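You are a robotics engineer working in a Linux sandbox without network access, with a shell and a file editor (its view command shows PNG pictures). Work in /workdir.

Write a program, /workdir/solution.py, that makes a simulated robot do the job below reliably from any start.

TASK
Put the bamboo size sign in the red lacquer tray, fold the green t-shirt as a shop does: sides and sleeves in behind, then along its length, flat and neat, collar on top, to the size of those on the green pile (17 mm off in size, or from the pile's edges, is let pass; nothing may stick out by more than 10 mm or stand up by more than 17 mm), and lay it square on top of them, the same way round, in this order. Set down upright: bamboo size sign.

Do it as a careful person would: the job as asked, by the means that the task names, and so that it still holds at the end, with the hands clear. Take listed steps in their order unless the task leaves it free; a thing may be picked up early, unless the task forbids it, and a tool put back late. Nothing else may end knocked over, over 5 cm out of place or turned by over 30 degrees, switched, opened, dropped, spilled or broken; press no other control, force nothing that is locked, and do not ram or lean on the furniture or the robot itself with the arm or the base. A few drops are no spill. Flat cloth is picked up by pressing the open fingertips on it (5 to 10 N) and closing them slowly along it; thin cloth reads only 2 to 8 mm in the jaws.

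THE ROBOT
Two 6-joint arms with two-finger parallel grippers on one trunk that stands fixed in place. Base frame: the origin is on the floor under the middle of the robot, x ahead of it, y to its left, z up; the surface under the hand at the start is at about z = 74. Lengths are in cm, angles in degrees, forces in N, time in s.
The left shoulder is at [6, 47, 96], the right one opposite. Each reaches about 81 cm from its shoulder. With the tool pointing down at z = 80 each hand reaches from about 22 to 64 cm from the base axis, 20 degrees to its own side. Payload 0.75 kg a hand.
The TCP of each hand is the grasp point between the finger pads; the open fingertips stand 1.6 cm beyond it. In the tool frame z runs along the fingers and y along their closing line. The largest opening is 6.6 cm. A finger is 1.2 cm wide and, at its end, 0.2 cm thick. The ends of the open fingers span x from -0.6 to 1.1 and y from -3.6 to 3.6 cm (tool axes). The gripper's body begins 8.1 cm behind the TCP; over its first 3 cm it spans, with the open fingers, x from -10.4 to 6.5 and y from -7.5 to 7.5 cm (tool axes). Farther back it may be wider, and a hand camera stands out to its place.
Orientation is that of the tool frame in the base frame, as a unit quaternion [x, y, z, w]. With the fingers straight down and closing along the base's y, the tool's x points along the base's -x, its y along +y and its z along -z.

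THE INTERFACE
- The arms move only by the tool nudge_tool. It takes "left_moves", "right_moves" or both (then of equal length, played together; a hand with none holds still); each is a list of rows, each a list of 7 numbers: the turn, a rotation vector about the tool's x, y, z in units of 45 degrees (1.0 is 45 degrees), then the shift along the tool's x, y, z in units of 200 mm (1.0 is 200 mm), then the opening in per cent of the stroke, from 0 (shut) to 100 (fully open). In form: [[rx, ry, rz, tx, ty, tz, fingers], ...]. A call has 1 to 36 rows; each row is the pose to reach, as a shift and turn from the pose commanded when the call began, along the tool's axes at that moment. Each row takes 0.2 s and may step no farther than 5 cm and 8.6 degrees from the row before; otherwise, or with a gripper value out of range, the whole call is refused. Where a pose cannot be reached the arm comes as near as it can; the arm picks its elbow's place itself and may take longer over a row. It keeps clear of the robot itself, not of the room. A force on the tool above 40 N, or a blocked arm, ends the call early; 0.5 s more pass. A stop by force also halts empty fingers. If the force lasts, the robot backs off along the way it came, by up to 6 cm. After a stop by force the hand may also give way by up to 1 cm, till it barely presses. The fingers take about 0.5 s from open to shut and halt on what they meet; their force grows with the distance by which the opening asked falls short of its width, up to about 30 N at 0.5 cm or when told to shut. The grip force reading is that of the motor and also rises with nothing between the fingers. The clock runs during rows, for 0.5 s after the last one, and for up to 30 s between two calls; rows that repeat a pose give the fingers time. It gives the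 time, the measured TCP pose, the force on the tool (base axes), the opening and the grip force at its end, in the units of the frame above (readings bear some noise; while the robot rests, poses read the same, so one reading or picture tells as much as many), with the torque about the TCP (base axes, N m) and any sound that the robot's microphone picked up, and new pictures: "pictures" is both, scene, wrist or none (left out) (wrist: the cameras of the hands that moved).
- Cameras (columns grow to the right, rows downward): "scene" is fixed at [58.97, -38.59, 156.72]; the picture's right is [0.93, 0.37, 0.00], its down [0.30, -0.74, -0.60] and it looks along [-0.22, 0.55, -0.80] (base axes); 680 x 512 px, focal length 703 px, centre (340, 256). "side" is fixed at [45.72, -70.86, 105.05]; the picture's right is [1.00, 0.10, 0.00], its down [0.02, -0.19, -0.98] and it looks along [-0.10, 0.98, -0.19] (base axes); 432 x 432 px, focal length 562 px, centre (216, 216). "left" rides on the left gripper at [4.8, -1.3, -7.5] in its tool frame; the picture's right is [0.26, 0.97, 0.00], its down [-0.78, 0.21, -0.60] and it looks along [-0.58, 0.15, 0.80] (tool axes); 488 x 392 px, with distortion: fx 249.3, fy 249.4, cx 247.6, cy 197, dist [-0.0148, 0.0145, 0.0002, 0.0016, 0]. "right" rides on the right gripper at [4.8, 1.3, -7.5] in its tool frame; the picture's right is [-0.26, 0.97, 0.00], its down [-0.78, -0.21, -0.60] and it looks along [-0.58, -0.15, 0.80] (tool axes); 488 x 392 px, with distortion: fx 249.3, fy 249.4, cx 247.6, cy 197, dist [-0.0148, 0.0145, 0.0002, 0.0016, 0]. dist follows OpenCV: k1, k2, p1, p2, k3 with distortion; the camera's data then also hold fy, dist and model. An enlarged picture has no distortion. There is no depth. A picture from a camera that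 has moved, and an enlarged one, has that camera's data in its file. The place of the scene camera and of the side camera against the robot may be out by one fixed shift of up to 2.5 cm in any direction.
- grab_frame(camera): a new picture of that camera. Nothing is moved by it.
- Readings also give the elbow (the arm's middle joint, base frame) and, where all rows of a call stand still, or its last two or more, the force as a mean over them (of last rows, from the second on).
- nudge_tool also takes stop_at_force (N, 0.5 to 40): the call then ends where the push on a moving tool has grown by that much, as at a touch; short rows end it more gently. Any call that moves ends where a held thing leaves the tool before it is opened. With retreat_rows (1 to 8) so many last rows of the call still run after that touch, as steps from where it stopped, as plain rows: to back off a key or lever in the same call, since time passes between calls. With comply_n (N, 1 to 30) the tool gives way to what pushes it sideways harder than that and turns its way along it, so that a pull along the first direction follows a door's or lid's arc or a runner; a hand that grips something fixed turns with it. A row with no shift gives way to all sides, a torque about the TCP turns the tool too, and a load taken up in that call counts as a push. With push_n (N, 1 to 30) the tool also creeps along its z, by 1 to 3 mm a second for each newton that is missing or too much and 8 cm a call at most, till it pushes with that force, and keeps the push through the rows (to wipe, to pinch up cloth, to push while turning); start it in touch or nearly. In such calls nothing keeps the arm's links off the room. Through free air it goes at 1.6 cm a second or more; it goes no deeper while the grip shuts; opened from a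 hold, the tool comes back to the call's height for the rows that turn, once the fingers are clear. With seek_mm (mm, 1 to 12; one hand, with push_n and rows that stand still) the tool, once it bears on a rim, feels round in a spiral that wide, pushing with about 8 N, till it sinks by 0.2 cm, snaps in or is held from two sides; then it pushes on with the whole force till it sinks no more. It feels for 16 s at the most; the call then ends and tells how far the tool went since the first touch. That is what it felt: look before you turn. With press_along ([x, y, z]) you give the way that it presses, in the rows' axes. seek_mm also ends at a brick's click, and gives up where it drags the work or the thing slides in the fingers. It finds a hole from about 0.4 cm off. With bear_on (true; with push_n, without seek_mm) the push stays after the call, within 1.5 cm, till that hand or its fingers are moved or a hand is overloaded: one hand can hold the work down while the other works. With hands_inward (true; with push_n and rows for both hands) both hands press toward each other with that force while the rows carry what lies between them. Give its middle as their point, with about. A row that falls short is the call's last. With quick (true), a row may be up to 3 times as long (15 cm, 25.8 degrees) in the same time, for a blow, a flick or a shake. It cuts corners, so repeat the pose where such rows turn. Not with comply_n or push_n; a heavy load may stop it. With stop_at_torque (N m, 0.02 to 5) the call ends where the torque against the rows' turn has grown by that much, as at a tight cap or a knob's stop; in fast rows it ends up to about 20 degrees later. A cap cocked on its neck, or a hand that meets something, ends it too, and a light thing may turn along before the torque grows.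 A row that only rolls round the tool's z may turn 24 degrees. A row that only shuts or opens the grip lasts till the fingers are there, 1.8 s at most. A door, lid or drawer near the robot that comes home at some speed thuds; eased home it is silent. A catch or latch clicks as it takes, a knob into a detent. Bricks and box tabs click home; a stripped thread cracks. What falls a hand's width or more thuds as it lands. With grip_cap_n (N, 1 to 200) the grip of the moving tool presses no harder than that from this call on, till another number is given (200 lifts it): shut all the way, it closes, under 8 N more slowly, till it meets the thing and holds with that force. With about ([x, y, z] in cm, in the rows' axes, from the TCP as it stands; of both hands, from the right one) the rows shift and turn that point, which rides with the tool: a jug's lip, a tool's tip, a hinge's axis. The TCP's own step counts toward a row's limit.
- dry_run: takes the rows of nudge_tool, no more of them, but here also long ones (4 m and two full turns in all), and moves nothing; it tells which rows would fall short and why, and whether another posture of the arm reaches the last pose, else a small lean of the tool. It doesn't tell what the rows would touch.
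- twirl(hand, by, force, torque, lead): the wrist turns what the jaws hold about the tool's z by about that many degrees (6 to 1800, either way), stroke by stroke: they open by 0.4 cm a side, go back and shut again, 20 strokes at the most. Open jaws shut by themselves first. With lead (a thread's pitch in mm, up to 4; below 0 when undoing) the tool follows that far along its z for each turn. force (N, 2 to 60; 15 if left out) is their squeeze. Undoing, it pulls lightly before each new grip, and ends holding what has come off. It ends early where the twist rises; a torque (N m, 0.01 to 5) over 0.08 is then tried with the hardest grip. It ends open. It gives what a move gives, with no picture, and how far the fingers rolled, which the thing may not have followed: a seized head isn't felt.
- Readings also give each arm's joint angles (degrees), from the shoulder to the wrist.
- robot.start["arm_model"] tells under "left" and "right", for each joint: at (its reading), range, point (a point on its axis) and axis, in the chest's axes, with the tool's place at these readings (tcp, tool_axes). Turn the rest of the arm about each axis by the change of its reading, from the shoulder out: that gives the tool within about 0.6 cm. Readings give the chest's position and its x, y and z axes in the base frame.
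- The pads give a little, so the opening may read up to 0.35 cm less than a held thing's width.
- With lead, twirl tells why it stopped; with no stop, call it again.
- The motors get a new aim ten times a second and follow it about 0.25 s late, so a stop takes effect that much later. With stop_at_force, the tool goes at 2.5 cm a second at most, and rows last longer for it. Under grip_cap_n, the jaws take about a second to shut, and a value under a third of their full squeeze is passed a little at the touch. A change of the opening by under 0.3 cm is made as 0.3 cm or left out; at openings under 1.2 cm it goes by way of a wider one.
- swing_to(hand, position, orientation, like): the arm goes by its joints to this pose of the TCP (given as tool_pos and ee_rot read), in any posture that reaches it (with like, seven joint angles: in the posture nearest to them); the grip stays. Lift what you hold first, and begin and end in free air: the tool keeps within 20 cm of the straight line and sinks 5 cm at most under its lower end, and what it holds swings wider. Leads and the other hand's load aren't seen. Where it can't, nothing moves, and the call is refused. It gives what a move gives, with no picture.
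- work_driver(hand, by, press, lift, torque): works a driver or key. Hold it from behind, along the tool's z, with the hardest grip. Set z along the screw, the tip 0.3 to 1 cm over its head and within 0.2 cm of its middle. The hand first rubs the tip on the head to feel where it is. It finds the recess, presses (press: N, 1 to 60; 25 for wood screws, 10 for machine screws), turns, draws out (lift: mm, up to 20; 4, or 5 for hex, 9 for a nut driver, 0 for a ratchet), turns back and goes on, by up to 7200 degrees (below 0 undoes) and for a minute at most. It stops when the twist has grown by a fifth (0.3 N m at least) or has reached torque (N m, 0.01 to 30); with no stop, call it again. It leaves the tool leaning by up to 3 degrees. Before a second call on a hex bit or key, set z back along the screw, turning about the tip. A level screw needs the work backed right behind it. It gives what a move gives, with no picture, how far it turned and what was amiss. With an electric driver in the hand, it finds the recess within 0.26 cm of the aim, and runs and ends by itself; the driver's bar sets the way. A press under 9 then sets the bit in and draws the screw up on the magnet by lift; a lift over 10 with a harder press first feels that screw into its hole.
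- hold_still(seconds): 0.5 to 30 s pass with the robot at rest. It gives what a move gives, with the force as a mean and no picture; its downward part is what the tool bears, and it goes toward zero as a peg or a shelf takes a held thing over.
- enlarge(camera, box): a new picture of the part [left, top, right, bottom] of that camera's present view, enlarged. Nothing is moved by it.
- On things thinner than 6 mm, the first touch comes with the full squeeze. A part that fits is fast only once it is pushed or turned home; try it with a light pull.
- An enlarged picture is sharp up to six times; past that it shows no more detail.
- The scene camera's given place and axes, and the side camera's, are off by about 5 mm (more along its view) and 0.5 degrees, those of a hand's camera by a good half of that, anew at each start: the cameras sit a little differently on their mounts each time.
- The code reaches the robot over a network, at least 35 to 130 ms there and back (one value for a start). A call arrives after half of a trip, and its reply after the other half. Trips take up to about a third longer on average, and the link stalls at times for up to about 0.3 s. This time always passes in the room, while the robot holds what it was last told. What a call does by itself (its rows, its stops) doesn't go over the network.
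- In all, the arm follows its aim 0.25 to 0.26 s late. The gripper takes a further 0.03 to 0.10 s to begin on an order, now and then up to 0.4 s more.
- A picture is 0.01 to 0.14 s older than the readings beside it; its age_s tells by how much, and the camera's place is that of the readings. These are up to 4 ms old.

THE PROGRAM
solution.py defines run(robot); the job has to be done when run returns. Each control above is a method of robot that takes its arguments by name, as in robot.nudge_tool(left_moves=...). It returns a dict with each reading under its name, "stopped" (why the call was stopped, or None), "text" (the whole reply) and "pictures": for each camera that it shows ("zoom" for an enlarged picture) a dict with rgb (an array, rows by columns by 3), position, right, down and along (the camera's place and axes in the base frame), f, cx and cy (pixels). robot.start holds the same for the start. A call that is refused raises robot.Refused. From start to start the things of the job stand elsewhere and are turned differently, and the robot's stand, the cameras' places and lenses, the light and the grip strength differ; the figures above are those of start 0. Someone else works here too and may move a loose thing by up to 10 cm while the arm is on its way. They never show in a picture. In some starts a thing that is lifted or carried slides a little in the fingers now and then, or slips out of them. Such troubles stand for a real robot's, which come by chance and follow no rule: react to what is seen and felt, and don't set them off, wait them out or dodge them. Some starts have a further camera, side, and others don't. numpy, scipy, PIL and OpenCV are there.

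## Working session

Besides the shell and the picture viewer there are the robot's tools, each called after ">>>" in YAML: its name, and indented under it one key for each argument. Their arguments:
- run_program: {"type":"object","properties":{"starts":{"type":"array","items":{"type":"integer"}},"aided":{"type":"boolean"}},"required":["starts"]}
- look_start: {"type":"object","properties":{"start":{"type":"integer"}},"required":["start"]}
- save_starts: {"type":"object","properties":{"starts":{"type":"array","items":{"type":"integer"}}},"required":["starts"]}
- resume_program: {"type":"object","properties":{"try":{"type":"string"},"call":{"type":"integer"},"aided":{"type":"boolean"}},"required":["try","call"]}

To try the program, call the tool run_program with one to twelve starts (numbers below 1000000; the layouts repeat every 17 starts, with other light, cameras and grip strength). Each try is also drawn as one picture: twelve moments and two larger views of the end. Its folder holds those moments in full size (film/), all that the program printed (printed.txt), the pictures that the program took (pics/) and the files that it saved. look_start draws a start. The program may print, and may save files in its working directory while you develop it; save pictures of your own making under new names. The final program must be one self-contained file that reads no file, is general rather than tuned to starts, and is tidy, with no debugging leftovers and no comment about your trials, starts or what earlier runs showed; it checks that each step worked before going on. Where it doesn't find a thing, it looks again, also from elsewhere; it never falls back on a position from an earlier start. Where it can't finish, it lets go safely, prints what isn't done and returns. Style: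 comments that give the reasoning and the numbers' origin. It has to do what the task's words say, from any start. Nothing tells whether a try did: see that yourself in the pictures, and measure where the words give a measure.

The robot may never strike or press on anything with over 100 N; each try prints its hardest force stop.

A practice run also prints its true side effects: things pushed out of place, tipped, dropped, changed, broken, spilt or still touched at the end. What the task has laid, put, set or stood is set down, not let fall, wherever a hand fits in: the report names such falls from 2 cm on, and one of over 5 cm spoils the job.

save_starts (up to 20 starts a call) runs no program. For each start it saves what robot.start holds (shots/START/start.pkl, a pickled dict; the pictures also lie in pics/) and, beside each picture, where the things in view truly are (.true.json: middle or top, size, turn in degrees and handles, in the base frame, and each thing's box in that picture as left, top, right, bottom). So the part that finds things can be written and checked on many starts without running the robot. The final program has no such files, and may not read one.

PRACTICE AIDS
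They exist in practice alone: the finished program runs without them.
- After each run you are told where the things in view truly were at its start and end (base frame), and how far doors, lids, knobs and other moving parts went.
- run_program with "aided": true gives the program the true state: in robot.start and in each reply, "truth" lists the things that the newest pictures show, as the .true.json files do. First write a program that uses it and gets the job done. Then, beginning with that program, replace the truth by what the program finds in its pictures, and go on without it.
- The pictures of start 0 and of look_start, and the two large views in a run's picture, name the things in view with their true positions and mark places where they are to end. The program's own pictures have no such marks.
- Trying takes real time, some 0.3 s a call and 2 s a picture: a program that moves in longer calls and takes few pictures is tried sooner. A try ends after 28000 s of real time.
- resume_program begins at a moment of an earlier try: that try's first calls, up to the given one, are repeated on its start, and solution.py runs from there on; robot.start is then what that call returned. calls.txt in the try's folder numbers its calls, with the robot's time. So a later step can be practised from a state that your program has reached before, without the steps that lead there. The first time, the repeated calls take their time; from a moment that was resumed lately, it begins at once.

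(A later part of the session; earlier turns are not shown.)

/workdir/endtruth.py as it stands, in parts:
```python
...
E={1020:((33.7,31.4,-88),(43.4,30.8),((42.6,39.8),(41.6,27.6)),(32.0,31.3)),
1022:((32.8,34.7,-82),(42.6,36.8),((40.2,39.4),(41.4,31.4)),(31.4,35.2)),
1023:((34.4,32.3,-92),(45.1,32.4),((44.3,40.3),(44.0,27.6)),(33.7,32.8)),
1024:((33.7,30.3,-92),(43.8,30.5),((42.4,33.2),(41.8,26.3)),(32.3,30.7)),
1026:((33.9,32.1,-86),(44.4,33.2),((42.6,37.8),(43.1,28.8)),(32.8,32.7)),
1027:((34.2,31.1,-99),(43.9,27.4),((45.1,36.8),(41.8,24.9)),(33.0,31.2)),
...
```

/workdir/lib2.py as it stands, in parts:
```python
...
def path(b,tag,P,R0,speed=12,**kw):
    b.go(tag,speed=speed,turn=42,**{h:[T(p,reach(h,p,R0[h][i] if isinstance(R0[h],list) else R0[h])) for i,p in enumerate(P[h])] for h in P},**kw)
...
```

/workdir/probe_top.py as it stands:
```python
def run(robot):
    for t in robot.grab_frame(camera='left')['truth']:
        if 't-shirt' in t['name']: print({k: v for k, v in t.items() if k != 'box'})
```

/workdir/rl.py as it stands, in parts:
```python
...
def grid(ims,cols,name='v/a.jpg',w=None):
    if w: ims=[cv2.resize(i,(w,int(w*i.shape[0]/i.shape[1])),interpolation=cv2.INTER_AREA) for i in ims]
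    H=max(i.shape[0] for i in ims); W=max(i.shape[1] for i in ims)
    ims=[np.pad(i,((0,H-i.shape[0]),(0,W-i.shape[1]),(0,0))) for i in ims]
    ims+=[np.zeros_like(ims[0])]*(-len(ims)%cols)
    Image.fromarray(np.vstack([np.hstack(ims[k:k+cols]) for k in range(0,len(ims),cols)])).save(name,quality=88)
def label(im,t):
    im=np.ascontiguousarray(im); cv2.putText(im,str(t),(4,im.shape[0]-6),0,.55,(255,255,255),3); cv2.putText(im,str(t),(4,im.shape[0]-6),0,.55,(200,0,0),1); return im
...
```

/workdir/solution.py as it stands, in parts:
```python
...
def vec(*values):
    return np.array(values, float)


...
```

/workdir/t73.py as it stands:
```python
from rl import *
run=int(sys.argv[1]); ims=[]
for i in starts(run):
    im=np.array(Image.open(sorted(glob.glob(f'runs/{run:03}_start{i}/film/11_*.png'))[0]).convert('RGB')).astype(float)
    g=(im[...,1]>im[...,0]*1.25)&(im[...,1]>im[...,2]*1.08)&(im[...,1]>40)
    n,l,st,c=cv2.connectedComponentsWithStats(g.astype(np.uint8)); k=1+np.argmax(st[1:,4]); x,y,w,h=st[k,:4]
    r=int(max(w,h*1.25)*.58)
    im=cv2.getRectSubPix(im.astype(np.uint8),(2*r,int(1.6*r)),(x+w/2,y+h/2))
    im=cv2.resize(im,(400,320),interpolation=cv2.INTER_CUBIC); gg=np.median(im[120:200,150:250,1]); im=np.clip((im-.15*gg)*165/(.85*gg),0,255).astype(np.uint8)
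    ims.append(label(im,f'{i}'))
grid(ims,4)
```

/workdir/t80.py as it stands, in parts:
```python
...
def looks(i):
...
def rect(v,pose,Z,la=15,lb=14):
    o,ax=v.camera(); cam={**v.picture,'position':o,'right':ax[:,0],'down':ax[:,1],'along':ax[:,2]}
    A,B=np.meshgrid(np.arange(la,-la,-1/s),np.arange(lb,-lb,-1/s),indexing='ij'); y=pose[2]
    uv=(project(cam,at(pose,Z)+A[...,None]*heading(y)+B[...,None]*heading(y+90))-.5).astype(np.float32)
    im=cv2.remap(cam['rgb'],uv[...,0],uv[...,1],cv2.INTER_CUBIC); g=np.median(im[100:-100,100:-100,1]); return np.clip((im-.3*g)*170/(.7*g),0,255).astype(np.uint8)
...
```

>>> run_program:
  starts: [1442,1530,1532,1533,1535,1536,1538,1543,1545,1546,1639,1640]

```text
start 1442: the program ran to its end; ended at 202 s after 144 calls; force stops 0; side effects: none; picture: runs/041_start1442/film.png
truly, at the start (base frame, cm): bamboo size sign middle [32.4, 29.8, 80.9], turned -86.0 degrees; red lacquer tray top [60.6, 32.0, 74.5], turned -56.0 degrees; green t-shirt middle [45.6, -6.8, 74.2], its own corners (two of the hem, then the upper outer ends) [[25.0, 12.9, 74.2], [20.4, -20.0, 74.2], [53.5, -33.4, 74.3], [60.5, 16.6, 74.3]], the middle of its top edge [65.7, -9.6, 74.2], 100% lying open; folded green t-shirt middle [32.7, 30.1, 77.1], turned -89.0 degrees; folded green t-shirt middle [33.8, 29.3, 75.0], turned -92.0 degrees; lacquer tray middle [60.6, 32.0, 74.6], turned -56.0 degrees; tea towel middle [37.4, 58.1, 75.4], its own corners [[40.0, 56.5, 74.1], [45.5, 52.7, 74.1], [32.6, 50.9, 74.1], [26.9, 67.8, 74.7]], 37% lying open
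truly, at the end (base frame, cm): bamboo size sign middle [60.9, 32.0, 77.2], turned -56.0 degrees; red lacquer tray top [60.6, 32.0, 74.5], turned -56.0 degrees; green t-shirt middle [31.7, 30.1, 79.4], its own corners (two of the hem, then the upper outer ends) [[42.3, 31.1, 78.8], [39.8, 24.9, 80.3], [34.4, 35.4, 79.2], [36.5, 24.0, 81.1]], the middle of its top edge [42.5, 29.9, 78.9], 25% lying open; folded green t-shirt middle [33.1, 30.4, 77.1], turned -91.0 degrees; folded green t-shirt middle [34.4, 30.5, 75.0], turned -91.0 degrees

start 1530: the program ran to its end; ended at 193 s after 144 calls; force stops 0; side effects: none; picture: runs/041_start1530/film.png
truly, at the start (base frame, cm): bamboo size sign middle [33.2, 31.3, 80.9], turned -83.0 degrees; red lacquer tray top [64.4, 30.9, 74.5], turned -81.0 degrees; green t-shirt middle [44.7, -6.5, 74.2], its own corners (two of the hem, then the upper outer ends) [[21.9, 10.6, 74.2], [21.2, -22.7, 74.2], [55.7, -32.0, 74.3], [56.7, 18.5, 74.3]], the middle of its top edge [65.0, -6.9, 74.2], 100% lying open; folded green t-shirt middle [33.5, 31.7, 77.1], turned -87.0 degrees; folded green t-shirt middle [34.7, 31.1, 75.0], turned -90.0 degrees; tea towel middle [37.4, 58.1, 75.4], its own corners [[40.0, 56.5, 74.1], [45.5, 52.7, 74.1], [32.6, 50.9, 74.1], [26.9, 67.8, 74.7]], 37% lying open; lacquer tray middle [64.4, 30.9, 74.6], turned -81.0 degrees
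truly, at the end (base frame, cm): bamboo size sign middle [65.0, 31.0, 77.2], turned -69.0 degrees; red lacquer tray top [64.4, 30.9, 74.5], turned -81.0 degrees; green t-shirt middle [32.0, 31.2, 79.3], its own corners (two of the hem, then the upper outer ends) [[41.9, 34.2, 79.3], [40.5, 28.0, 79.0], [34.9, 36.9, 79.2], [38.5, 25.4, 80.2]], the middle of its top edge [43.7, 31.7, 78.3], 28% lying open; folded green t-shirt middle [33.8, 31.4, 77.1], turned -88.0 degrees; folded green t-shirt middle [35.2, 31.7, 75.0], turned -88.0 degrees

start 1532: the program ran to its end; ended at 190 s after 144 calls; force stops 0; side effects: none; picture: runs/041_start1532/film.png
truly, at the start (base frame, cm): bamboo size sign middle [33.1, 32.9, 80.9], turned -81.0 degrees; red lacquer tray top [63.3, 33.7, 74.5], turned -67.0 degrees; green t-shirt middle [47.5, -6.2, 74.2], its own corners (two of the hem, then the upper outer ends) [[24.6, 10.7, 74.2], [24.2, -22.6, 74.2], [58.7, -31.6, 74.3], [59.2, 18.9, 74.2]], the middle of its top edge [67.8, -6.5, 74.2], 100% lying open; folded green t-shirt middle [33.4, 33.3, 77.1], turned -85.0 degrees; folded green t-shirt middle [34.8, 32.9, 75.0], turned -87.0 degrees; tea towel middle [37.4, 58.1, 75.4], its own corners [[40.0, 56.5, 74.1], [45.5, 52.7, 74.1], [32.6, 50.9, 74.1], [26.9, 67.8, 74.7]], 37% lying open; lacquer tray middle [63.3, 33.7, 74.6], turned -67.0 degrees
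truly, at the end (base frame, cm): bamboo size sign middle [63.4, 33.4, 77.2], turned -65.0 degrees; red lacquer tray top [63.3, 33.7, 74.5], turned -67.0 degrees; green t-shirt middle [32.1, 33.4, 79.5], its own corners (two of the hem, then the upper outer ends) [[41.5, 36.9, 78.9], [41.8, 30.8, 78.6], [33.1, 39.9, 79.1], [39.0, 28.8, 80.9]], the middle of its top edge [43.4, 33.7, 78.3], 26% lying open; folded green t-shirt middle [32.8, 33.7, 77.1], turned -82.0 degrees; folded green t-shirt middle [34.2, 34.5, 75.0], turned -83.0 degrees

start 1533: the program ran to its end; ended at 196 s after 143 calls; force stops 0; side effects: none; picture: runs/041_start1533/film.png
truly, at the start (base frame, cm): bamboo size sign middle [33.2, 32.7, 80.9], turned -82.0 degrees; red lacquer tray top [57.6, 32.3, 74.5], turned -81.0 degrees; green t-shirt middle [47.0, -6.0, 74.2], its own corners (two of the hem, then the upper outer ends) [[25.9, 13.2, 74.2], [22.1, -19.9, 74.2], [55.6, -32.3, 74.3], [61.2, 17.8, 74.3]], the middle of its top edge [67.2, -8.2, 74.2], 100% lying open; folded green t-shirt middle [33.5, 33.0, 77.1], turned -86.0 degrees; folded green t-shirt middle [34.8, 32.5, 75.0], turned -89.0 degrees; lacquer tray middle [57.6, 32.3, 74.6], turned -81.0 degrees; tea towel middle [37.4, 58.1, 75.4], its own corners [[40.0, 56.5, 74.1], [45.5, 52.7, 74.1], [32.6, 50.9, 74.1], [26.9, 67.8, 74.7]], 37% lying open
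truly, at the end (base frame, cm): bamboo size sign middle [57.7, 32.5, 77.2], turned -84.0 degrees; red lacquer tray top [57.6, 32.3, 74.5], turned -81.0 degrees; green t-shirt middle [33.0, 32.7, 79.4], its own corners (two of the hem, then the upper outer ends) [[43.4, 35.1, 78.3], [42.0, 30.2, 79.1], [35.5, 38.7, 79.3], [38.0, 27.1, 79.9]], the middle of its top edge [44.5, 31.3, 78.3], 26% lying open; folded green t-shirt middle [34.5, 32.5, 77.1], turned -93.0 degrees; folded green t-shirt middle [35.7, 32.2, 75.0], turned -93.0 degrees

start 1535: the program ran to its end; ended at 207 s after 143 calls; force stops 0; side effects: none; picture: runs/041_start1535/film.png
truly, at the start (base frame, cm): bamboo size sign middle [32.7, 32.5, 80.9], turned -82.0 degrees; red lacquer tray top [59.1, 37.2, 74.5], turned -91.0 degrees; green t-shirt middle [48.6, -7.7, 74.2], its own corners (two of the hem, then the upper outer ends) [[27.1, 11.1, 74.2], [24.0, -22.1, 74.2], [57.7, -33.8, 74.3], [62.4, 16.4, 74.3]], the middle of its top edge [68.8, -9.5, 74.2], 100% lying open; folded green t-shirt middle [33.0, 32.9, 77.1], turned -86.0 degrees; folded green t-shirt middle [34.4, 32.4, 75.0], turned -88.0 degrees; lacquer tray middle [59.1, 37.2, 74.6], turned -91.0 degrees; tea towel middle [37.4, 58.1, 75.4], its own corners [[40.0, 56.5, 74.1], [45.5, 52.7, 74.1], [32.6, 50.9, 74.1], [26.9, 67.8, 74.7]], 37% lying open
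truly, at the end (base frame, cm): bamboo size sign middle [59.6, 36.8, 77.2], turned -91.0 degrees; red lacquer tray top [59.1, 37.2, 74.5], turned -91.0 degrees; green t-shirt middle [31.7, 32.3, 79.6], its own corners (two of the hem, then the upper outer ends) [[42.2, 35.8, 78.3], [40.9, 29.5, 79.3], [33.4, 38.5, 79.3], [37.2, 26.0, 80.6]], the middle of its top edge [42.7, 34.2, 78.3], 24% lying open; folded green t-shirt middle [33.5, 32.3, 77.1], turned -87.0 degrees; folded green t-shirt middle [35.0, 32.7, 75.0], turned -88.0 degrees

start 1536: the program ran to its end; ended at 185 s after 143 calls; force stops 0; side effects: none; picture: runs/041_start1536/film.png
truly, at the start (base frame, cm): bamboo size sign middle [33.4, 32.3, 80.9], turned -81.0 degrees; red lacquer tray top [58.5, 34.1, 74.5], turned -100.0 degrees; green t-shirt middle [47.4, -5.6, 74.2], its own corners (two of the hem, then the upper outer ends) [[25.5, 12.8, 74.2], [23.1, -20.4, 74.2], [57.0, -31.5, 74.3], [60.5, 18.7, 74.3]], the middle of its top edge [67.6, -7.0, 74.2], 100% lying open; folded green t-shirt middle [33.7, 32.6, 77.1], turned -85.0 degrees; folded green t-shirt middle [35.0, 32.2, 75.0], turned -87.0 degrees; lacquer tray middle [58.5, 34.1, 74.6], turned -100.0 degrees; tea towel middle [37.4, 58.1, 75.4], its own corners [[40.0, 56.5, 74.1], [45.5, 52.7, 74.1], [32.6, 50.9, 74.1], [26.9, 67.8, 74.7]], 37% lying open
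truly, at the end (base frame, cm): bamboo size sign middle [59.2, 34.1, 77.2], turned -99.0 degrees; red lacquer tray top [58.5, 34.1, 74.5], turned -100.0 degrees; green t-shirt middle [33.0, 31.9, 79.3], its own corners (two of the hem, then the upper outer ends) [[42.6, 35.9, 78.5], [42.6, 28.5, 79.2], [35.0, 37.7, 79.1], [38.6, 26.6, 80.1]], the middle of its top edge [44.7, 31.8, 78.3], 27% lying open; folded green t-shirt middle [34.1, 32.0, 77.1], turned -86.0 degrees; folded green t-shirt middle [35.5, 32.5, 75.0], turned -87.0 degrees

start 1538: the program ran to its end; ended at 183 s after 143 calls; force stops 0; side effects: none; picture: runs/041_start1538/film.png
truly, at the start (base frame, cm): bamboo size sign middle [28.7, 32.2, 80.9], turned -86.0 degrees; red lacquer tray top [55.6, 29.4, 74.5], turned -85.0 degrees; green t-shirt middle [41.5, -6.7, 74.2], its own corners (two of the hem, then the upper outer ends) [[18.7, 10.4, 74.2], [18.0, -22.9, 74.2], [52.5, -32.2, 74.3], [53.5, 18.3, 74.3]], the middle of its top edge [61.8, -7.1, 74.2], 100% lying open; folded green t-shirt middle [29.1, 32.6, 77.1], turned -90.0 degrees; folded green t-shirt middle [30.1, 31.7, 75.0], turned -92.0 degrees; lacquer tray middle [55.6, 29.4, 74.6], turned -85.0 degrees; tea towel middle [32.4, 58.1, 75.4], its own corners [[35.0, 56.5, 74.1], [40.5, 52.7, 74.1], [27.6, 50.9, 74.1], [21.9, 67.8, 74.7]], 37% lying open
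truly, at the end (base frame, cm): bamboo size sign middle [56.0, 29.7, 77.2], turned -83.0 degrees; red lacquer tray top [55.6, 29.4, 74.5], turned -85.0 degrees; green t-shirt middle [28.7, 32.0, 79.4], its own corners (two of the hem, then the upper outer ends) [[38.9, 35.1, 78.9], [37.6, 29.1, 78.8], [31.8, 38.4, 79.2], [34.1, 26.0, 80.0]], the middle of its top edge [40.3, 31.6, 78.3], 26% lying open; folded green t-shirt middle [31.3, 32.1, 77.1], turned -90.0 degrees; folded green t-shirt middle [32.3, 32.2, 75.0], turned -89.0 degrees

start 1543: the program ran to its end; ended at 189 s after 144 calls; force stops 0; side effects: none; picture: runs/041_start1543/film.png
truly, at the start (base frame, cm): bamboo size sign middle [32.9, 30.7, 80.9], turned -86.0 degrees; red lacquer tray top [61.2, 27.8, 74.5], turned -90.0 degrees; green t-shirt middle [49.2, -12.3, 74.2], its own corners (two of the hem, then the upper outer ends) [[27.4, 6.1, 74.2], [24.9, -27.1, 74.2], [58.7, -38.3, 74.3], [62.5, 12.0, 74.2]], the middle of its top edge [69.4, -13.8, 74.2], 100% lying open; folded green t-shirt middle [33.2, 31.0, 77.1], turned -90.0 degrees; folded green t-shirt middle [34.3, 30.2, 75.0], turned -93.0 degrees; lacquer tray middle [61.2, 27.8, 74.6], turned -90.0 degrees; tea towel middle [37.4, 53.1, 75.4], its own corners [[40.0, 51.5, 74.1], [45.5, 47.7, 74.1], [32.6, 45.9, 74.1], [26.9, 62.8, 74.7]], 37% lying open
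truly, at the end (base frame, cm): bamboo size sign middle [61.5, 28.1, 77.2], turned -89.0 degrees; red lacquer tray top [61.2, 27.8, 74.5], turned -90.0 degrees; green t-shirt middle [32.4, 29.7, 79.4], its own corners (two of the hem, then the upper outer ends) [[42.0, 32.4, 78.5], [42.1, 26.2, 78.6], [34.2, 35.1, 79.1], [37.4, 23.8, 80.1]], the middle of its top edge [43.7, 28.6, 78.3], 27% lying open; folded green t-shirt middle [33.6, 29.8, 77.1], turned -90.0 degrees; folded green t-shirt middle [34.8, 29.5, 75.0], turned -91.0 degrees

start 1545: the program ran to its end; ended at 205 s after 145 calls; force stops 0; side effects: none; picture: runs/041_start1545/film.png
truly, at the start (base frame, cm): bamboo size sign middle [33.1, 30.0, 80.9], turned -81.0 degrees; red lacquer tray top [54.7, 31.5, 74.5], turned -90.0 degrees; green t-shirt middle [47.1, -12.0, 74.2], its own corners (two of the hem, then the upper outer ends) [[24.9, 5.9, 74.2], [23.1, -27.4, 74.2], [57.2, -37.9, 74.3], [60.0, 12.5, 74.3]], the middle of its top edge [67.4, -13.2, 74.2], 100% lying open; folded green t-shirt middle [33.4, 30.4, 77.1], turned -85.0 degrees; folded green t-shirt middle [34.8, 30.0, 75.0], turned -87.0 degrees; lacquer tray middle [54.7, 31.5, 74.6], turned -90.0 degrees; tea towel middle [37.4, 53.1, 75.4], its own corners [[40.0, 51.5, 74.1], [45.5, 47.7, 74.1], [32.6, 45.9, 74.1], [26.9, 62.8, 74.7]], 37% lying open
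truly, at the end (base frame, cm): bamboo size sign middle [55.1, 31.9, 77.2], turned -89.0 degrees; red lacquer tray top [54.7, 31.5, 74.5], turned -90.0 degrees; green t-shirt middle [32.7, 29.9, 79.3], its own corners (two of the hem, then the upper outer ends) [[42.7, 34.1, 78.3], [41.8, 26.6, 79.2], [36.1, 34.3, 79.1], [40.0, 25.6, 79.8]], the middle of its top edge [43.9, 31.1, 78.3], 28% lying open; folded green t-shirt middle [33.9, 30.0, 77.1], turned -87.0 degrees; folded green t-shirt middle [35.4, 30.1, 75.0], turned -89.0 degrees; tea towel middle [37.4, 53.1, 75.4], its own corners [[40.0, 51.5, 74.1], [45.5, 47.7, 74.1], [32.6, 45.9, 74.1], [26.9, 62.8, 74.7]], 37% lying open

start 1546: the program ran to its end; ended at 214 s after 143 calls; force stops 0; side effects: none; picture: runs/041_start1546/film.png
truly, at the start (base frame, cm): bamboo size sign middle [38.4, 31.2, 80.9], turned -90.0 degrees; red lacquer tray top [65.3, 29.7, 74.5], turned -93.0 degrees; green t-shirt middle [50.4, -12.1, 74.2], its own corners (two of the hem, then the upper outer ends) [[29.4, 7.2, 74.2], [25.5, -25.9, 74.2], [58.8, -38.5, 74.3], [64.7, 11.6, 74.3]], the middle of its top edge [70.6, -14.4, 74.2], 100% lying open; folded green t-shirt middle [38.7, 31.5, 77.1], turned -94.0 degrees; folded green t-shirt middle [39.7, 30.2, 75.0], turned -96.0 degrees; tea towel middle [42.4, 53.1, 75.4], its own corners [[45.0, 51.5, 74.1], [50.5, 47.7, 74.1], [37.6, 45.9, 74.1], [31.9, 62.8, 74.7]], 37% lying open; lacquer tray middle [65.3, 29.7, 74.6], turned -93.0 degrees
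truly, at the end (base frame, cm): bamboo size sign middle [64.6, 29.2, 77.2], turned -87.0 degrees; red lacquer tray top [65.3, 29.7, 74.5], turned -93.0 degrees; green t-shirt middle [37.1, 30.9, 79.5], its own corners (two of the hem, then the upper outer ends) [[47.5, 32.6, 79.2], [45.0, 27.8, 78.9], [41.2, 36.7, 79.8], [41.0, 24.1, 80.5]], the middle of its top edge [49.0, 31.7, 78.4], 26% lying open; folded green t-shirt middle [38.5, 30.9, 77.1], turned -96.0 degrees; folded green t-shirt middle [39.8, 30.1, 75.0], turned -96.0 degrees

start 1639: the program ran to its end; ended at 208 s after 143 calls; force stops 0; side effects: none; picture: runs/041_start1639/film.png
truly, at the start (base frame, cm): bamboo size sign middle [33.0, 31.4, 80.9], turned -90.0 degrees; red lacquer tray top [62.0, 36.7, 74.5], turned -90.0 degrees; green t-shirt middle [45.7, -7.1, 74.2], its own corners (two of the hem, then the upper outer ends) [[25.3, 12.9, 74.2], [20.3, -20.0, 74.2], [53.2, -33.8, 74.3], [60.9, 16.1, 74.3]], the middle of its top edge [65.8, -10.2, 74.2], 100% lying open; folded green t-shirt middle [33.3, 31.7, 77.1], turned -94.0 degrees; folded green t-shirt middle [34.3, 30.4, 75.0], turned -97.0 degrees; tea towel middle [37.4, 58.1, 75.4], its own corners [[40.0, 56.5, 74.1], [45.5, 52.7, 74.1], [32.6, 50.9, 74.1], [26.9, 67.8, 74.7]], 37% lying open; lacquer tray middle [62.0, 36.7, 74.6], turned -90.0 degrees
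truly, at the end (base frame, cm): bamboo size sign middle [61.7, 37.0, 77.2], turned -91.0 degrees; red lacquer tray top [62.0, 36.7, 74.5], turned -90.0 degrees; green t-shirt middle [32.4, 31.2, 79.5], its own corners (two of the hem, then the upper outer ends) [[43.3, 32.0, 79.2], [41.2, 26.4, 79.2], [35.1, 36.6, 79.1], [36.2, 25.7, 80.0]], the middle of its top edge [43.6, 29.0, 78.6], 26% lying open; folded green t-shirt middle [34.2, 30.8, 77.1], turned -100.0 degrees; folded green t-shirt middle [35.2, 29.8, 75.0], turned -101.0 degrees

start 1640: the program ran to its end; ended at 197 s after 143 calls; force stops 0; side effects: none; picture: runs/041_start1640/film.png
truly, at the start (base frame, cm): bamboo size sign middle [28.7, 32.2, 80.9], turned -86.0 degrees; red lacquer tray top [55.6, 29.4, 74.5], turned -85.0 degrees; green t-shirt middle [41.5, -6.7, 74.2], its own corners (two of the hem, then the upper outer ends) [[18.7, 10.4, 74.2], [18.0, -22.9, 74.2], [52.5, -32.2, 74.3], [53.5, 18.3, 74.3]], the middle of its top edge [61.8, -7.1, 74.2], 100% lying open; folded green t-shirt middle [29.1, 32.6, 77.1], turned -90.0 degrees; folded green t-shirt middle [30.1, 31.7, 75.0], turned -92.0 degrees; lacquer tray middle [55.6, 29.4, 74.6], turned -85.0 degrees; tea towel middle [32.4, 58.1, 75.4], its own corners [[35.0, 56.5, 74.1], [40.5, 52.7, 74.1], [27.6, 50.9, 74.1], [21.9, 67.8, 74.7]], 37% lying open
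truly, at the end (base frame, cm): bamboo size sign middle [56.3, 29.9, 77.2], turned -83.0 degrees; red lacquer tray top [55.6, 29.4, 74.5], turned -85.0 degrees; green t-shirt middle [29.9, 31.7, 79.4], its own corners (two of the hem, then the upper outer ends) [[39.4, 31.9, 79.1], [39.2, 28.5, 78.9], [31.8, 39.4, 78.8], [36.2, 27.6, 79.5]], the middle of its top edge [41.2, 31.1, 78.3], 26% lying open; folded green t-shirt middle [30.9, 31.9, 77.1], turned -89.0 degrees; folded green t-shirt middle [32.1, 32.0, 75.0], turned -89.0 degrees
```

```bash
cd /workdir && cat >> endtruth.py <<'EOF'
E.update({
1442:((33.1,30.4,-91),(42.5,29.9),((42.3,31.1),(39.8,24.9)),(31.7,30.1)),
1530:((33.8,31.4,-88),(43.7,31.7),((41.9,34.2),(40.5,28.0)),(32.0,31.2)),
1532:((32.8,33.7,-82),(43.4,33.7),((41.5,36.9),(41.8,30.8)),(32.1,33.4)),
1533:((34.5,32.5,-93),(44.5,31.3),((43.4,35.1),(42.0,30.2)),(33.0,32.7)),
1535:((33.5,32.3,-87),(42.7,34.2),((42.2,35.8),(40.9,29.5)),(31.7,32.3)),
1536:((34.1,32.0,-86),(44.7,31.8),((42.6,35.9),(42.6,28.5)),(33.0,31.9)),
1538:((31.3,32.1,-90),(40.3,31.6),((38.9,35.1),(37.6,29.1)),(28.7,32.0)),
1543:((33.6,29.8,-90),(43.7,28.6),((42.0,32.4),(42.1,26.2)),(32.4,29.7)),
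1545:((33.9,30.0,-87),(43.9,31.1),((42.7,34.1),(41.8,26.6)),(32.7,29.9)),
1546:((38.5,30.9,-96),(49.0,31.7),((47.5,32.6),(45.0,27.8)),(37.1,30.9)),
1639:((34.2,30.8,-100),(43.6,29.0),((43.3,32.0),(41.2,26.4)),(32.4,31.2)),
1640:((30.9,31.9,-89),(41.2,31.1),((39.4,31.9),(39.2,28.5)),(29.9,31.7)),
})
EOF
S=14 python3 endf.py 41 4 left && cp v/a.jpg v/e41.jpg && python3 t73.py 41 && cp v/a.jpg v/h41.jpg
```

```text
1442 neck [ 9.4 -0.3] hem [9.2 0.9] [ 6.8 -5.4] mid [-1.4 -0.3] outline along [-11.9  10.7] across [-9.6  9.5]
1530 neck [ 9.9 -0. ] hem [8.2 2.5] [ 6.6 -3.6] mid [-1.8 -0.1] outline along [-12.7  10.7] across [-9.2  9.6]
1532 neck [10.5 -1.5] hem [9.1 2. ] [ 8.5 -4.1] mid [-0.7 -0.2] outline along [-11.1  11.8] across [-9.3  9.2]
1533 neck [10.  -0.7] hem [8.8 3.1] [ 7.6 -1.9] mid [-1.5  0.1] outline along [-11.9  10.9] across [-8.6  9.4]
1535 neck [9.3 1.4] hem [8.9 3. ] [ 7.2 -3.2] mid [-1.8  0.1] outline along [-11.9  10.5] across [-8.4  9.8]
1536 neck [10.6 -0.9] hem [8.8 3.3] [ 8.2 -4.1] mid [-1.1 -0. ] outline along [-11.3  11.5] across [-9.5  9.9]
1538 neck [ 9.  -0.5] hem [7.6 3. ] [ 6.3 -3. ] mid [-2.6 -0.1] outline along [-9.8 10.2] across [-9.4  9.5]
1543 neck [10.1 -1.2] hem [8.4 2.6] [ 8.5 -3.6] mid [-1.2 -0.1] outline along [-11.6  11.3] across [-9.7  9.3]
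1545 neck [10.   0.6] hem [9.  3.6] [ 7.7 -3.8] mid [-1.2 -0. ] outline along [-12.   10.9] across [-9.6 10.2]
1546 neck [10.4  1.9] hem [8.8 2.6] [ 6.8 -2.4] mid [-1.4 -0.1] outline along [-11.8  11.5] across [-8.9  9.6]
1639 neck [ 9.6 -0.1] hem [8.8 2.8] [ 7.7 -3.1] mid [-1.8  0.1] outline along [-12.1  10.2] across [-8.8  9.6]
1640 neck [10.3 -1. ] hem [ 8.5 -0.1] [ 8.2 -3.5] mid [-1.  -0.2] outline along [-9.3 11.6] across [-9.3  9.4]
```

View /workdir/v/e41.jpg

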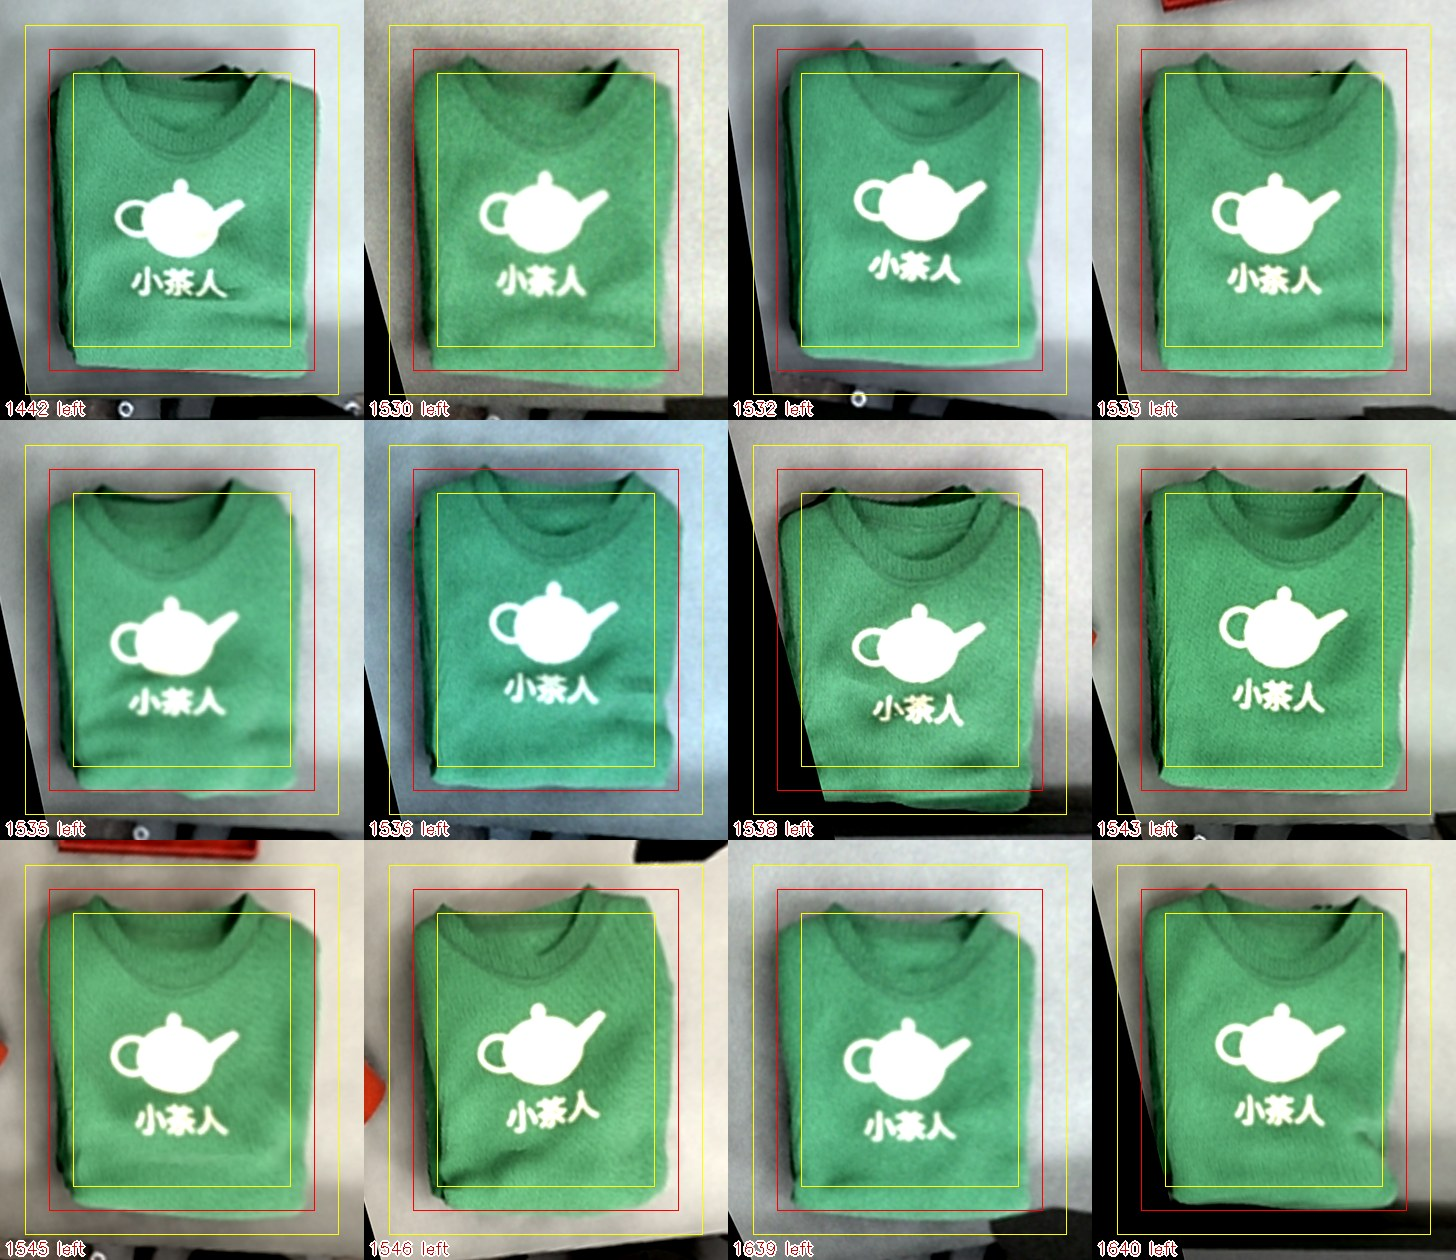

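View /workdir/v/h41.jpg

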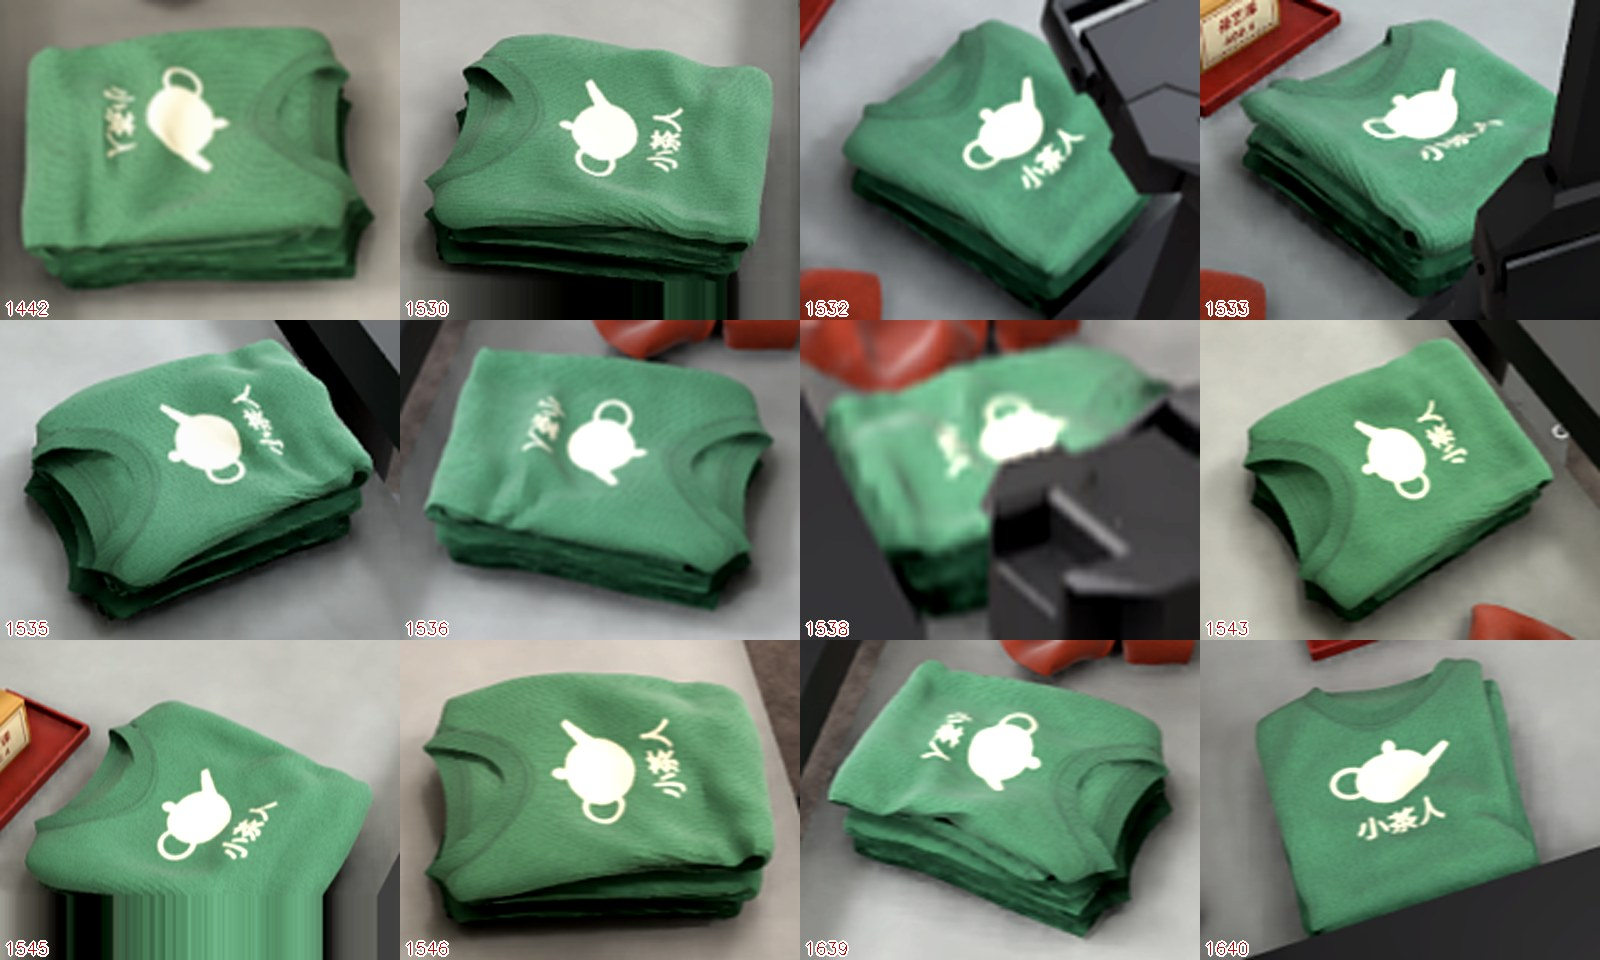

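```bash
cd /workdir && cmp solution.py old/final_041.py && cp probe_top.py solution.py
```

```text
(no output)
```

>>> resume_program:
  try: "041_start1535"
  call: 143
  aided: true

```text
start 1535: the program ran to its end; ended at 207 s after 1 calls; force stops 0; side effects: none; picture: runs/042_start1535/film.png
truly, at the start (base frame, cm): bamboo size sign middle [32.7, 32.5, 80.9], turned -82.0 degrees; red lacquer tray top [59.1, 37.2, 74.5], turned -91.0 degrees; green t-shirt middle [48.6, -7.7, 74.2], its own corners (two of the hem, then the upper outer ends) [[27.1, 11.1, 74.2], [24.0, -22.1, 74.2], [57.7, -33.8, 74.3], [62.4, 16.4, 74.3]], the middle of its top edge [68.8, -9.5, 74.2], 100% lying open; folded green t-shirt middle [33.0, 32.9, 77.1], turned -86.0 degrees; folded green t-shirt middle [34.4, 32.4, 75.0], turned -88.0 degrees; lacquer tray middle [59.1, 37.2, 74.6], turned -91.0 degrees; tea towel middle [37.4, 58.1, 75.4], its own corners [[40.0, 56.5, 74.1], [45.5, 52.7, 74.1], [32.6, 50.9, 74.1], [26.9, 67.8, 74.7]], 37% lying open
truly, at the end (base frame, cm): bamboo size sign middle [59.6, 36.8, 77.2], turned -91.0 degrees; red lacquer tray top [59.1, 37.2, 74.5], turned -91.0 degrees; green t-shirt middle [31.7, 32.3, 79.6], its own corners (two of the hem, then the upper outer ends) [[42.2, 35.8, 78.3], [40.9, 29.5, 79.3], [33.4, 38.5, 79.3], [37.2, 26.0, 80.6]], the middle of its top edge [42.7, 34.2, 78.3], 24% lying open; folded green t-shirt middle [33.5, 32.3, 77.1], turned -87.0 degrees; folded green t-shirt middle [35.0, 32.7, 75.0], turned -88.0 degrees
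{'name': 'green t-shirt', 'centre': [31.7, 32.3, 79.6], 'corners': [[42.0, 42.2, 79.4], [21.9, 38.7, 80.2], [23.2, 23.7, 79.4], [43.7, 26.2, 79.3]], 'top_z': 81.8, 'own_corners': [[42.2, 35.8, 78.3], [40.9, 29.5, 79.3], [33.4, 38.5, 79.3], [37.2, 26.0, 80.6]], 'lies_open': 0.24, 'neck': [42.7, 34.2, 78.3]}
{'name': 'folded green t-shirt', 'centre': [33.5, 32.3, 77.1], 'size': [18.9, 22.9, 2.1], 'yaw': -87.0, 'tilt': 0, 'foot_top_z': [76.1, 78.2]}
{'name': 'folded green t-shirt', 'centre': [35.0, 32.7, 75.0], 'size': [18.9, 22.9, 2.1], 'yaw': -88.0, 'tilt': 0, 'foot_top_z': [73.8, 76.2]}
```

>>> resume_program:
  try: "041_start1532"
  call: 144
  aided: true

```text
start 1532: the program ran to its end; ended at 190 s after 1 calls; force stops 0; side effects: none; picture: runs/043_start1532/film.png
truly, at the start (base frame, cm): bamboo size sign middle [33.1, 32.9, 80.9], turned -81.0 degrees; red lacquer tray top [63.3, 33.7, 74.5], turned -67.0 degrees; green t-shirt middle [47.5, -6.2, 74.2], its own corners (two of the hem, then the upper outer ends) [[24.6, 10.7, 74.2], [24.2, -22.6, 74.2], [58.7, -31.6, 74.3], [59.2, 18.9, 74.2]], the middle of its top edge [67.8, -6.5, 74.2], 100% lying open; folded green t-shirt middle [33.4, 33.3, 77.1], turned -85.0 degrees; folded green t-shirt middle [34.8, 32.9, 75.0], turned -87.0 degrees; tea towel middle [37.4, 58.1, 75.4], its own corners [[40.0, 56.5, 74.1], [45.5, 52.7, 74.1], [32.6, 50.9, 74.1], [26.9, 67.8, 74.7]], 37% lying open; lacquer tray middle [63.3, 33.7, 74.6], turned -67.0 degrees
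truly, at the end (base frame, cm): bamboo size sign middle [63.4, 33.4, 77.2], turned -65.0 degrees; red lacquer tray top [63.3, 33.7, 74.5], turned -67.0 degrees; green t-shirt middle [32.1, 33.4, 79.5], its own corners (two of the hem, then the upper outer ends) [[41.5, 36.9, 78.9], [41.8, 30.8, 78.6], [33.1, 39.9, 79.1], [39.0, 28.8, 80.9]], the middle of its top edge [43.4, 33.7, 78.3], 26% lying open; folded green t-shirt middle [32.8, 33.7, 77.1], turned -82.0 degrees; folded green t-shirt middle [34.2, 34.5, 75.0], turned -83.0 degrees
{'name': 'green t-shirt', 'centre': [32.1, 33.4, 79.5], 'corners': [[42.1, 43.5, 78.5], [21.9, 40.3, 80.3], [23.6, 23.7, 79.5], [43.2, 25.9, 78.9]], 'top_z': 82.1, 'own_corners': [[41.5, 36.9, 78.9], [41.8, 30.8, 78.6], [33.1, 39.9, 79.1], [39.0, 28.8, 80.9]], 'lies_open': 0.26, 'neck': [43.4, 33.7, 78.3]}
{'name': 'folded green t-shirt', 'centre': [32.8, 33.7, 77.1], 'size': [18.9, 22.9, 2.1], 'yaw': -82.0, 'tilt': 0, 'foot_top_z': [76.1, 78.2]}
{'name': 'folded green t-shirt', 'centre': [34.2, 34.5, 75.0], 'size': [18.9, 22.9, 2.1], 'yaw': -83.0, 'tilt': 0, 'foot_top_z': [73.8, 76.2]}
```

>>> resume_program:
  try: "041_start1546"
  call: 143
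  aided: true

```text
start 1546: the program ran to its end; ended at 214 s after 1 calls; force stops 0; side effects: none; picture: runs/044_start1546/film.png
truly, at the start (base frame, cm): bamboo size sign middle [38.4, 31.2, 80.9], turned -90.0 degrees; red lacquer tray top [65.3, 29.7, 74.5], turned -93.0 degrees; green t-shirt middle [50.4, -12.1, 74.2], its own corners (two of the hem, then the upper outer ends) [[29.4, 7.2, 74.2], [25.5, -25.9, 74.2], [58.8, -38.5, 74.3], [64.7, 11.6, 74.3]], the middle of its top edge [70.6, -14.4, 74.2], 100% lying open; folded green t-shirt middle [38.7, 31.5, 77.1], turned -94.0 degrees; folded green t-shirt middle [39.7, 30.2, 75.0], turned -96.0 degrees; tea towel middle [42.4, 53.1, 75.4], its own corners [[45.0, 51.5, 74.1], [50.5, 47.7, 74.1], [37.6, 45.9, 74.1], [31.9, 62.8, 74.7]], 37% lying open; lacquer tray middle [65.3, 29.7, 74.6], turned -93.0 degrees
truly, at the end (base frame, cm): bamboo size sign middle [64.6, 29.2, 77.2], turned -87.0 degrees; red lacquer tray top [65.3, 29.7, 74.5], turned -93.0 degrees; green t-shirt middle [37.1, 30.9, 79.5], its own corners (two of the hem, then the upper outer ends) [[47.5, 32.6, 79.2], [45.0, 27.8, 78.9], [41.2, 36.7, 79.8], [41.0, 24.1, 80.5]], the middle of its top edge [49.0, 31.7, 78.4], 26% lying open; folded green t-shirt middle [38.5, 30.9, 77.1], turned -96.0 degrees; folded green t-shirt middle [39.8, 30.1, 75.0], turned -96.0 degrees
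{'name': 'green t-shirt', 'centre': [37.1, 30.9, 79.5], 'corners': [[48.4, 39.6, 78.5], [28.2, 38.9, 79.5], [27.8, 23.5, 79.0], [48.9, 22.6, 78.9]], 'top_z': 82.0, 'own_corners': [[47.5, 32.6, 79.2], [45.0, 27.8, 78.9], [41.2, 36.7, 79.8], [41.0, 24.1, 80.5]], 'lies_open': 0.26, 'neck': [49.0, 31.7, 78.4]}
{'name': 'folded green t-shirt', 'centre': [38.5, 30.9, 77.1], 'size': [18.9, 22.9, 2.1], 'yaw': -96.0, 'tilt': 0, 'foot_top_z': [76.1, 78.2]}
{'name': 'folded green t-shirt', 'centre': [39.8, 30.1, 75.0], 'size': [18.9, 22.9, 2.1], 'yaw': -96.0, 'tilt': 0, 'foot_top_z': [73.8, 76.2]}
```

```bash
cd /workdir && cp old/final_041.py solution.py
```

```text
(no output)
```

```bash
cd /workdir && cmp solution.py old/final_041.py && echo "final in place"; ls runs | tail -4; cat runs/03[45]_start1331/printed.txt | cut -c1-60,150-260; python3 - <<'EOF'
import sys; sys.argv=['',41]
import t80; from t80 import *
t80.s=12; ims=[]
for i in (1532,1546,1535,1545):
    F,mk=looks(i); n=[int(os.path.basename(f)[:3]) for f in F]
    k=max(j for j in range(1,len(n)) if n[j]-n[j-1]>=28)
    ims.append(label(rect(mk(F[4]),vec(52,1,90),75.2),f'{i} strip'))
    ims.append(label(rect(mk(F[k-1]),vec(39,-1,0),75.5),f'{i} packet'))
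    ims.append(label(rect(mk(F[-1]),vec(*E[i][0])+(0,0,90),79.5),f'{i} end'))
    v=mk(sorted(glob.glob(f'runs/041_start{i}/pics/*_right.png'))[-1],'right')
    ims.append(label(rect(v,vec(*E[i][0])+(0,0,90),79.5),f'{i} end, right camera'))
grid(ims,4)
EOF
```

```text
final in place
041_start1640
042_start1535
043_start1532
044_start1546
before {'centre': [31.3, 32.9, 79.5], 'corners': [[41.6, 42.n_corners': [[41.9, 35.1, 78.4], [39.9, 30.3, 79.1], [34.0, 38.3, 79.1], [36.9, 27.7, 80.5]], 'lies_open': 0.26
((3.5, -6), 4, 0) {'centre': [31.3, 32.9, 79.5], 'corners': : 82.3, 'own_corners': [[41.9, 35.1, 78.3], [39.7, 30.3, 79.0], [33.9, 38.3, 79.2], [36.7, 27.7, 80.4]], 'lies_
((3.5, -6), 8, 0) {'centre': [31.2, 32.9, 79.5], 'corners': : 82.3, 'own_corners': [[41.9, 35.1, 78.3], [39.6, 30.5, 79.1], [33.9, 38.3, 79.2], [36.5, 27.7, 80.1]], 'lies_
((4, -4), 3, 2.5) {'centre': [31.2, 32.7, 79.4], 'corners': : 82.1, 'own_corners': [[41.9, 34.8, 78.4], [39.6, 30.1, 78.9], [34.0, 38.2, 79.1], [36.4, 27.2, 79.9]], 'lies_
```

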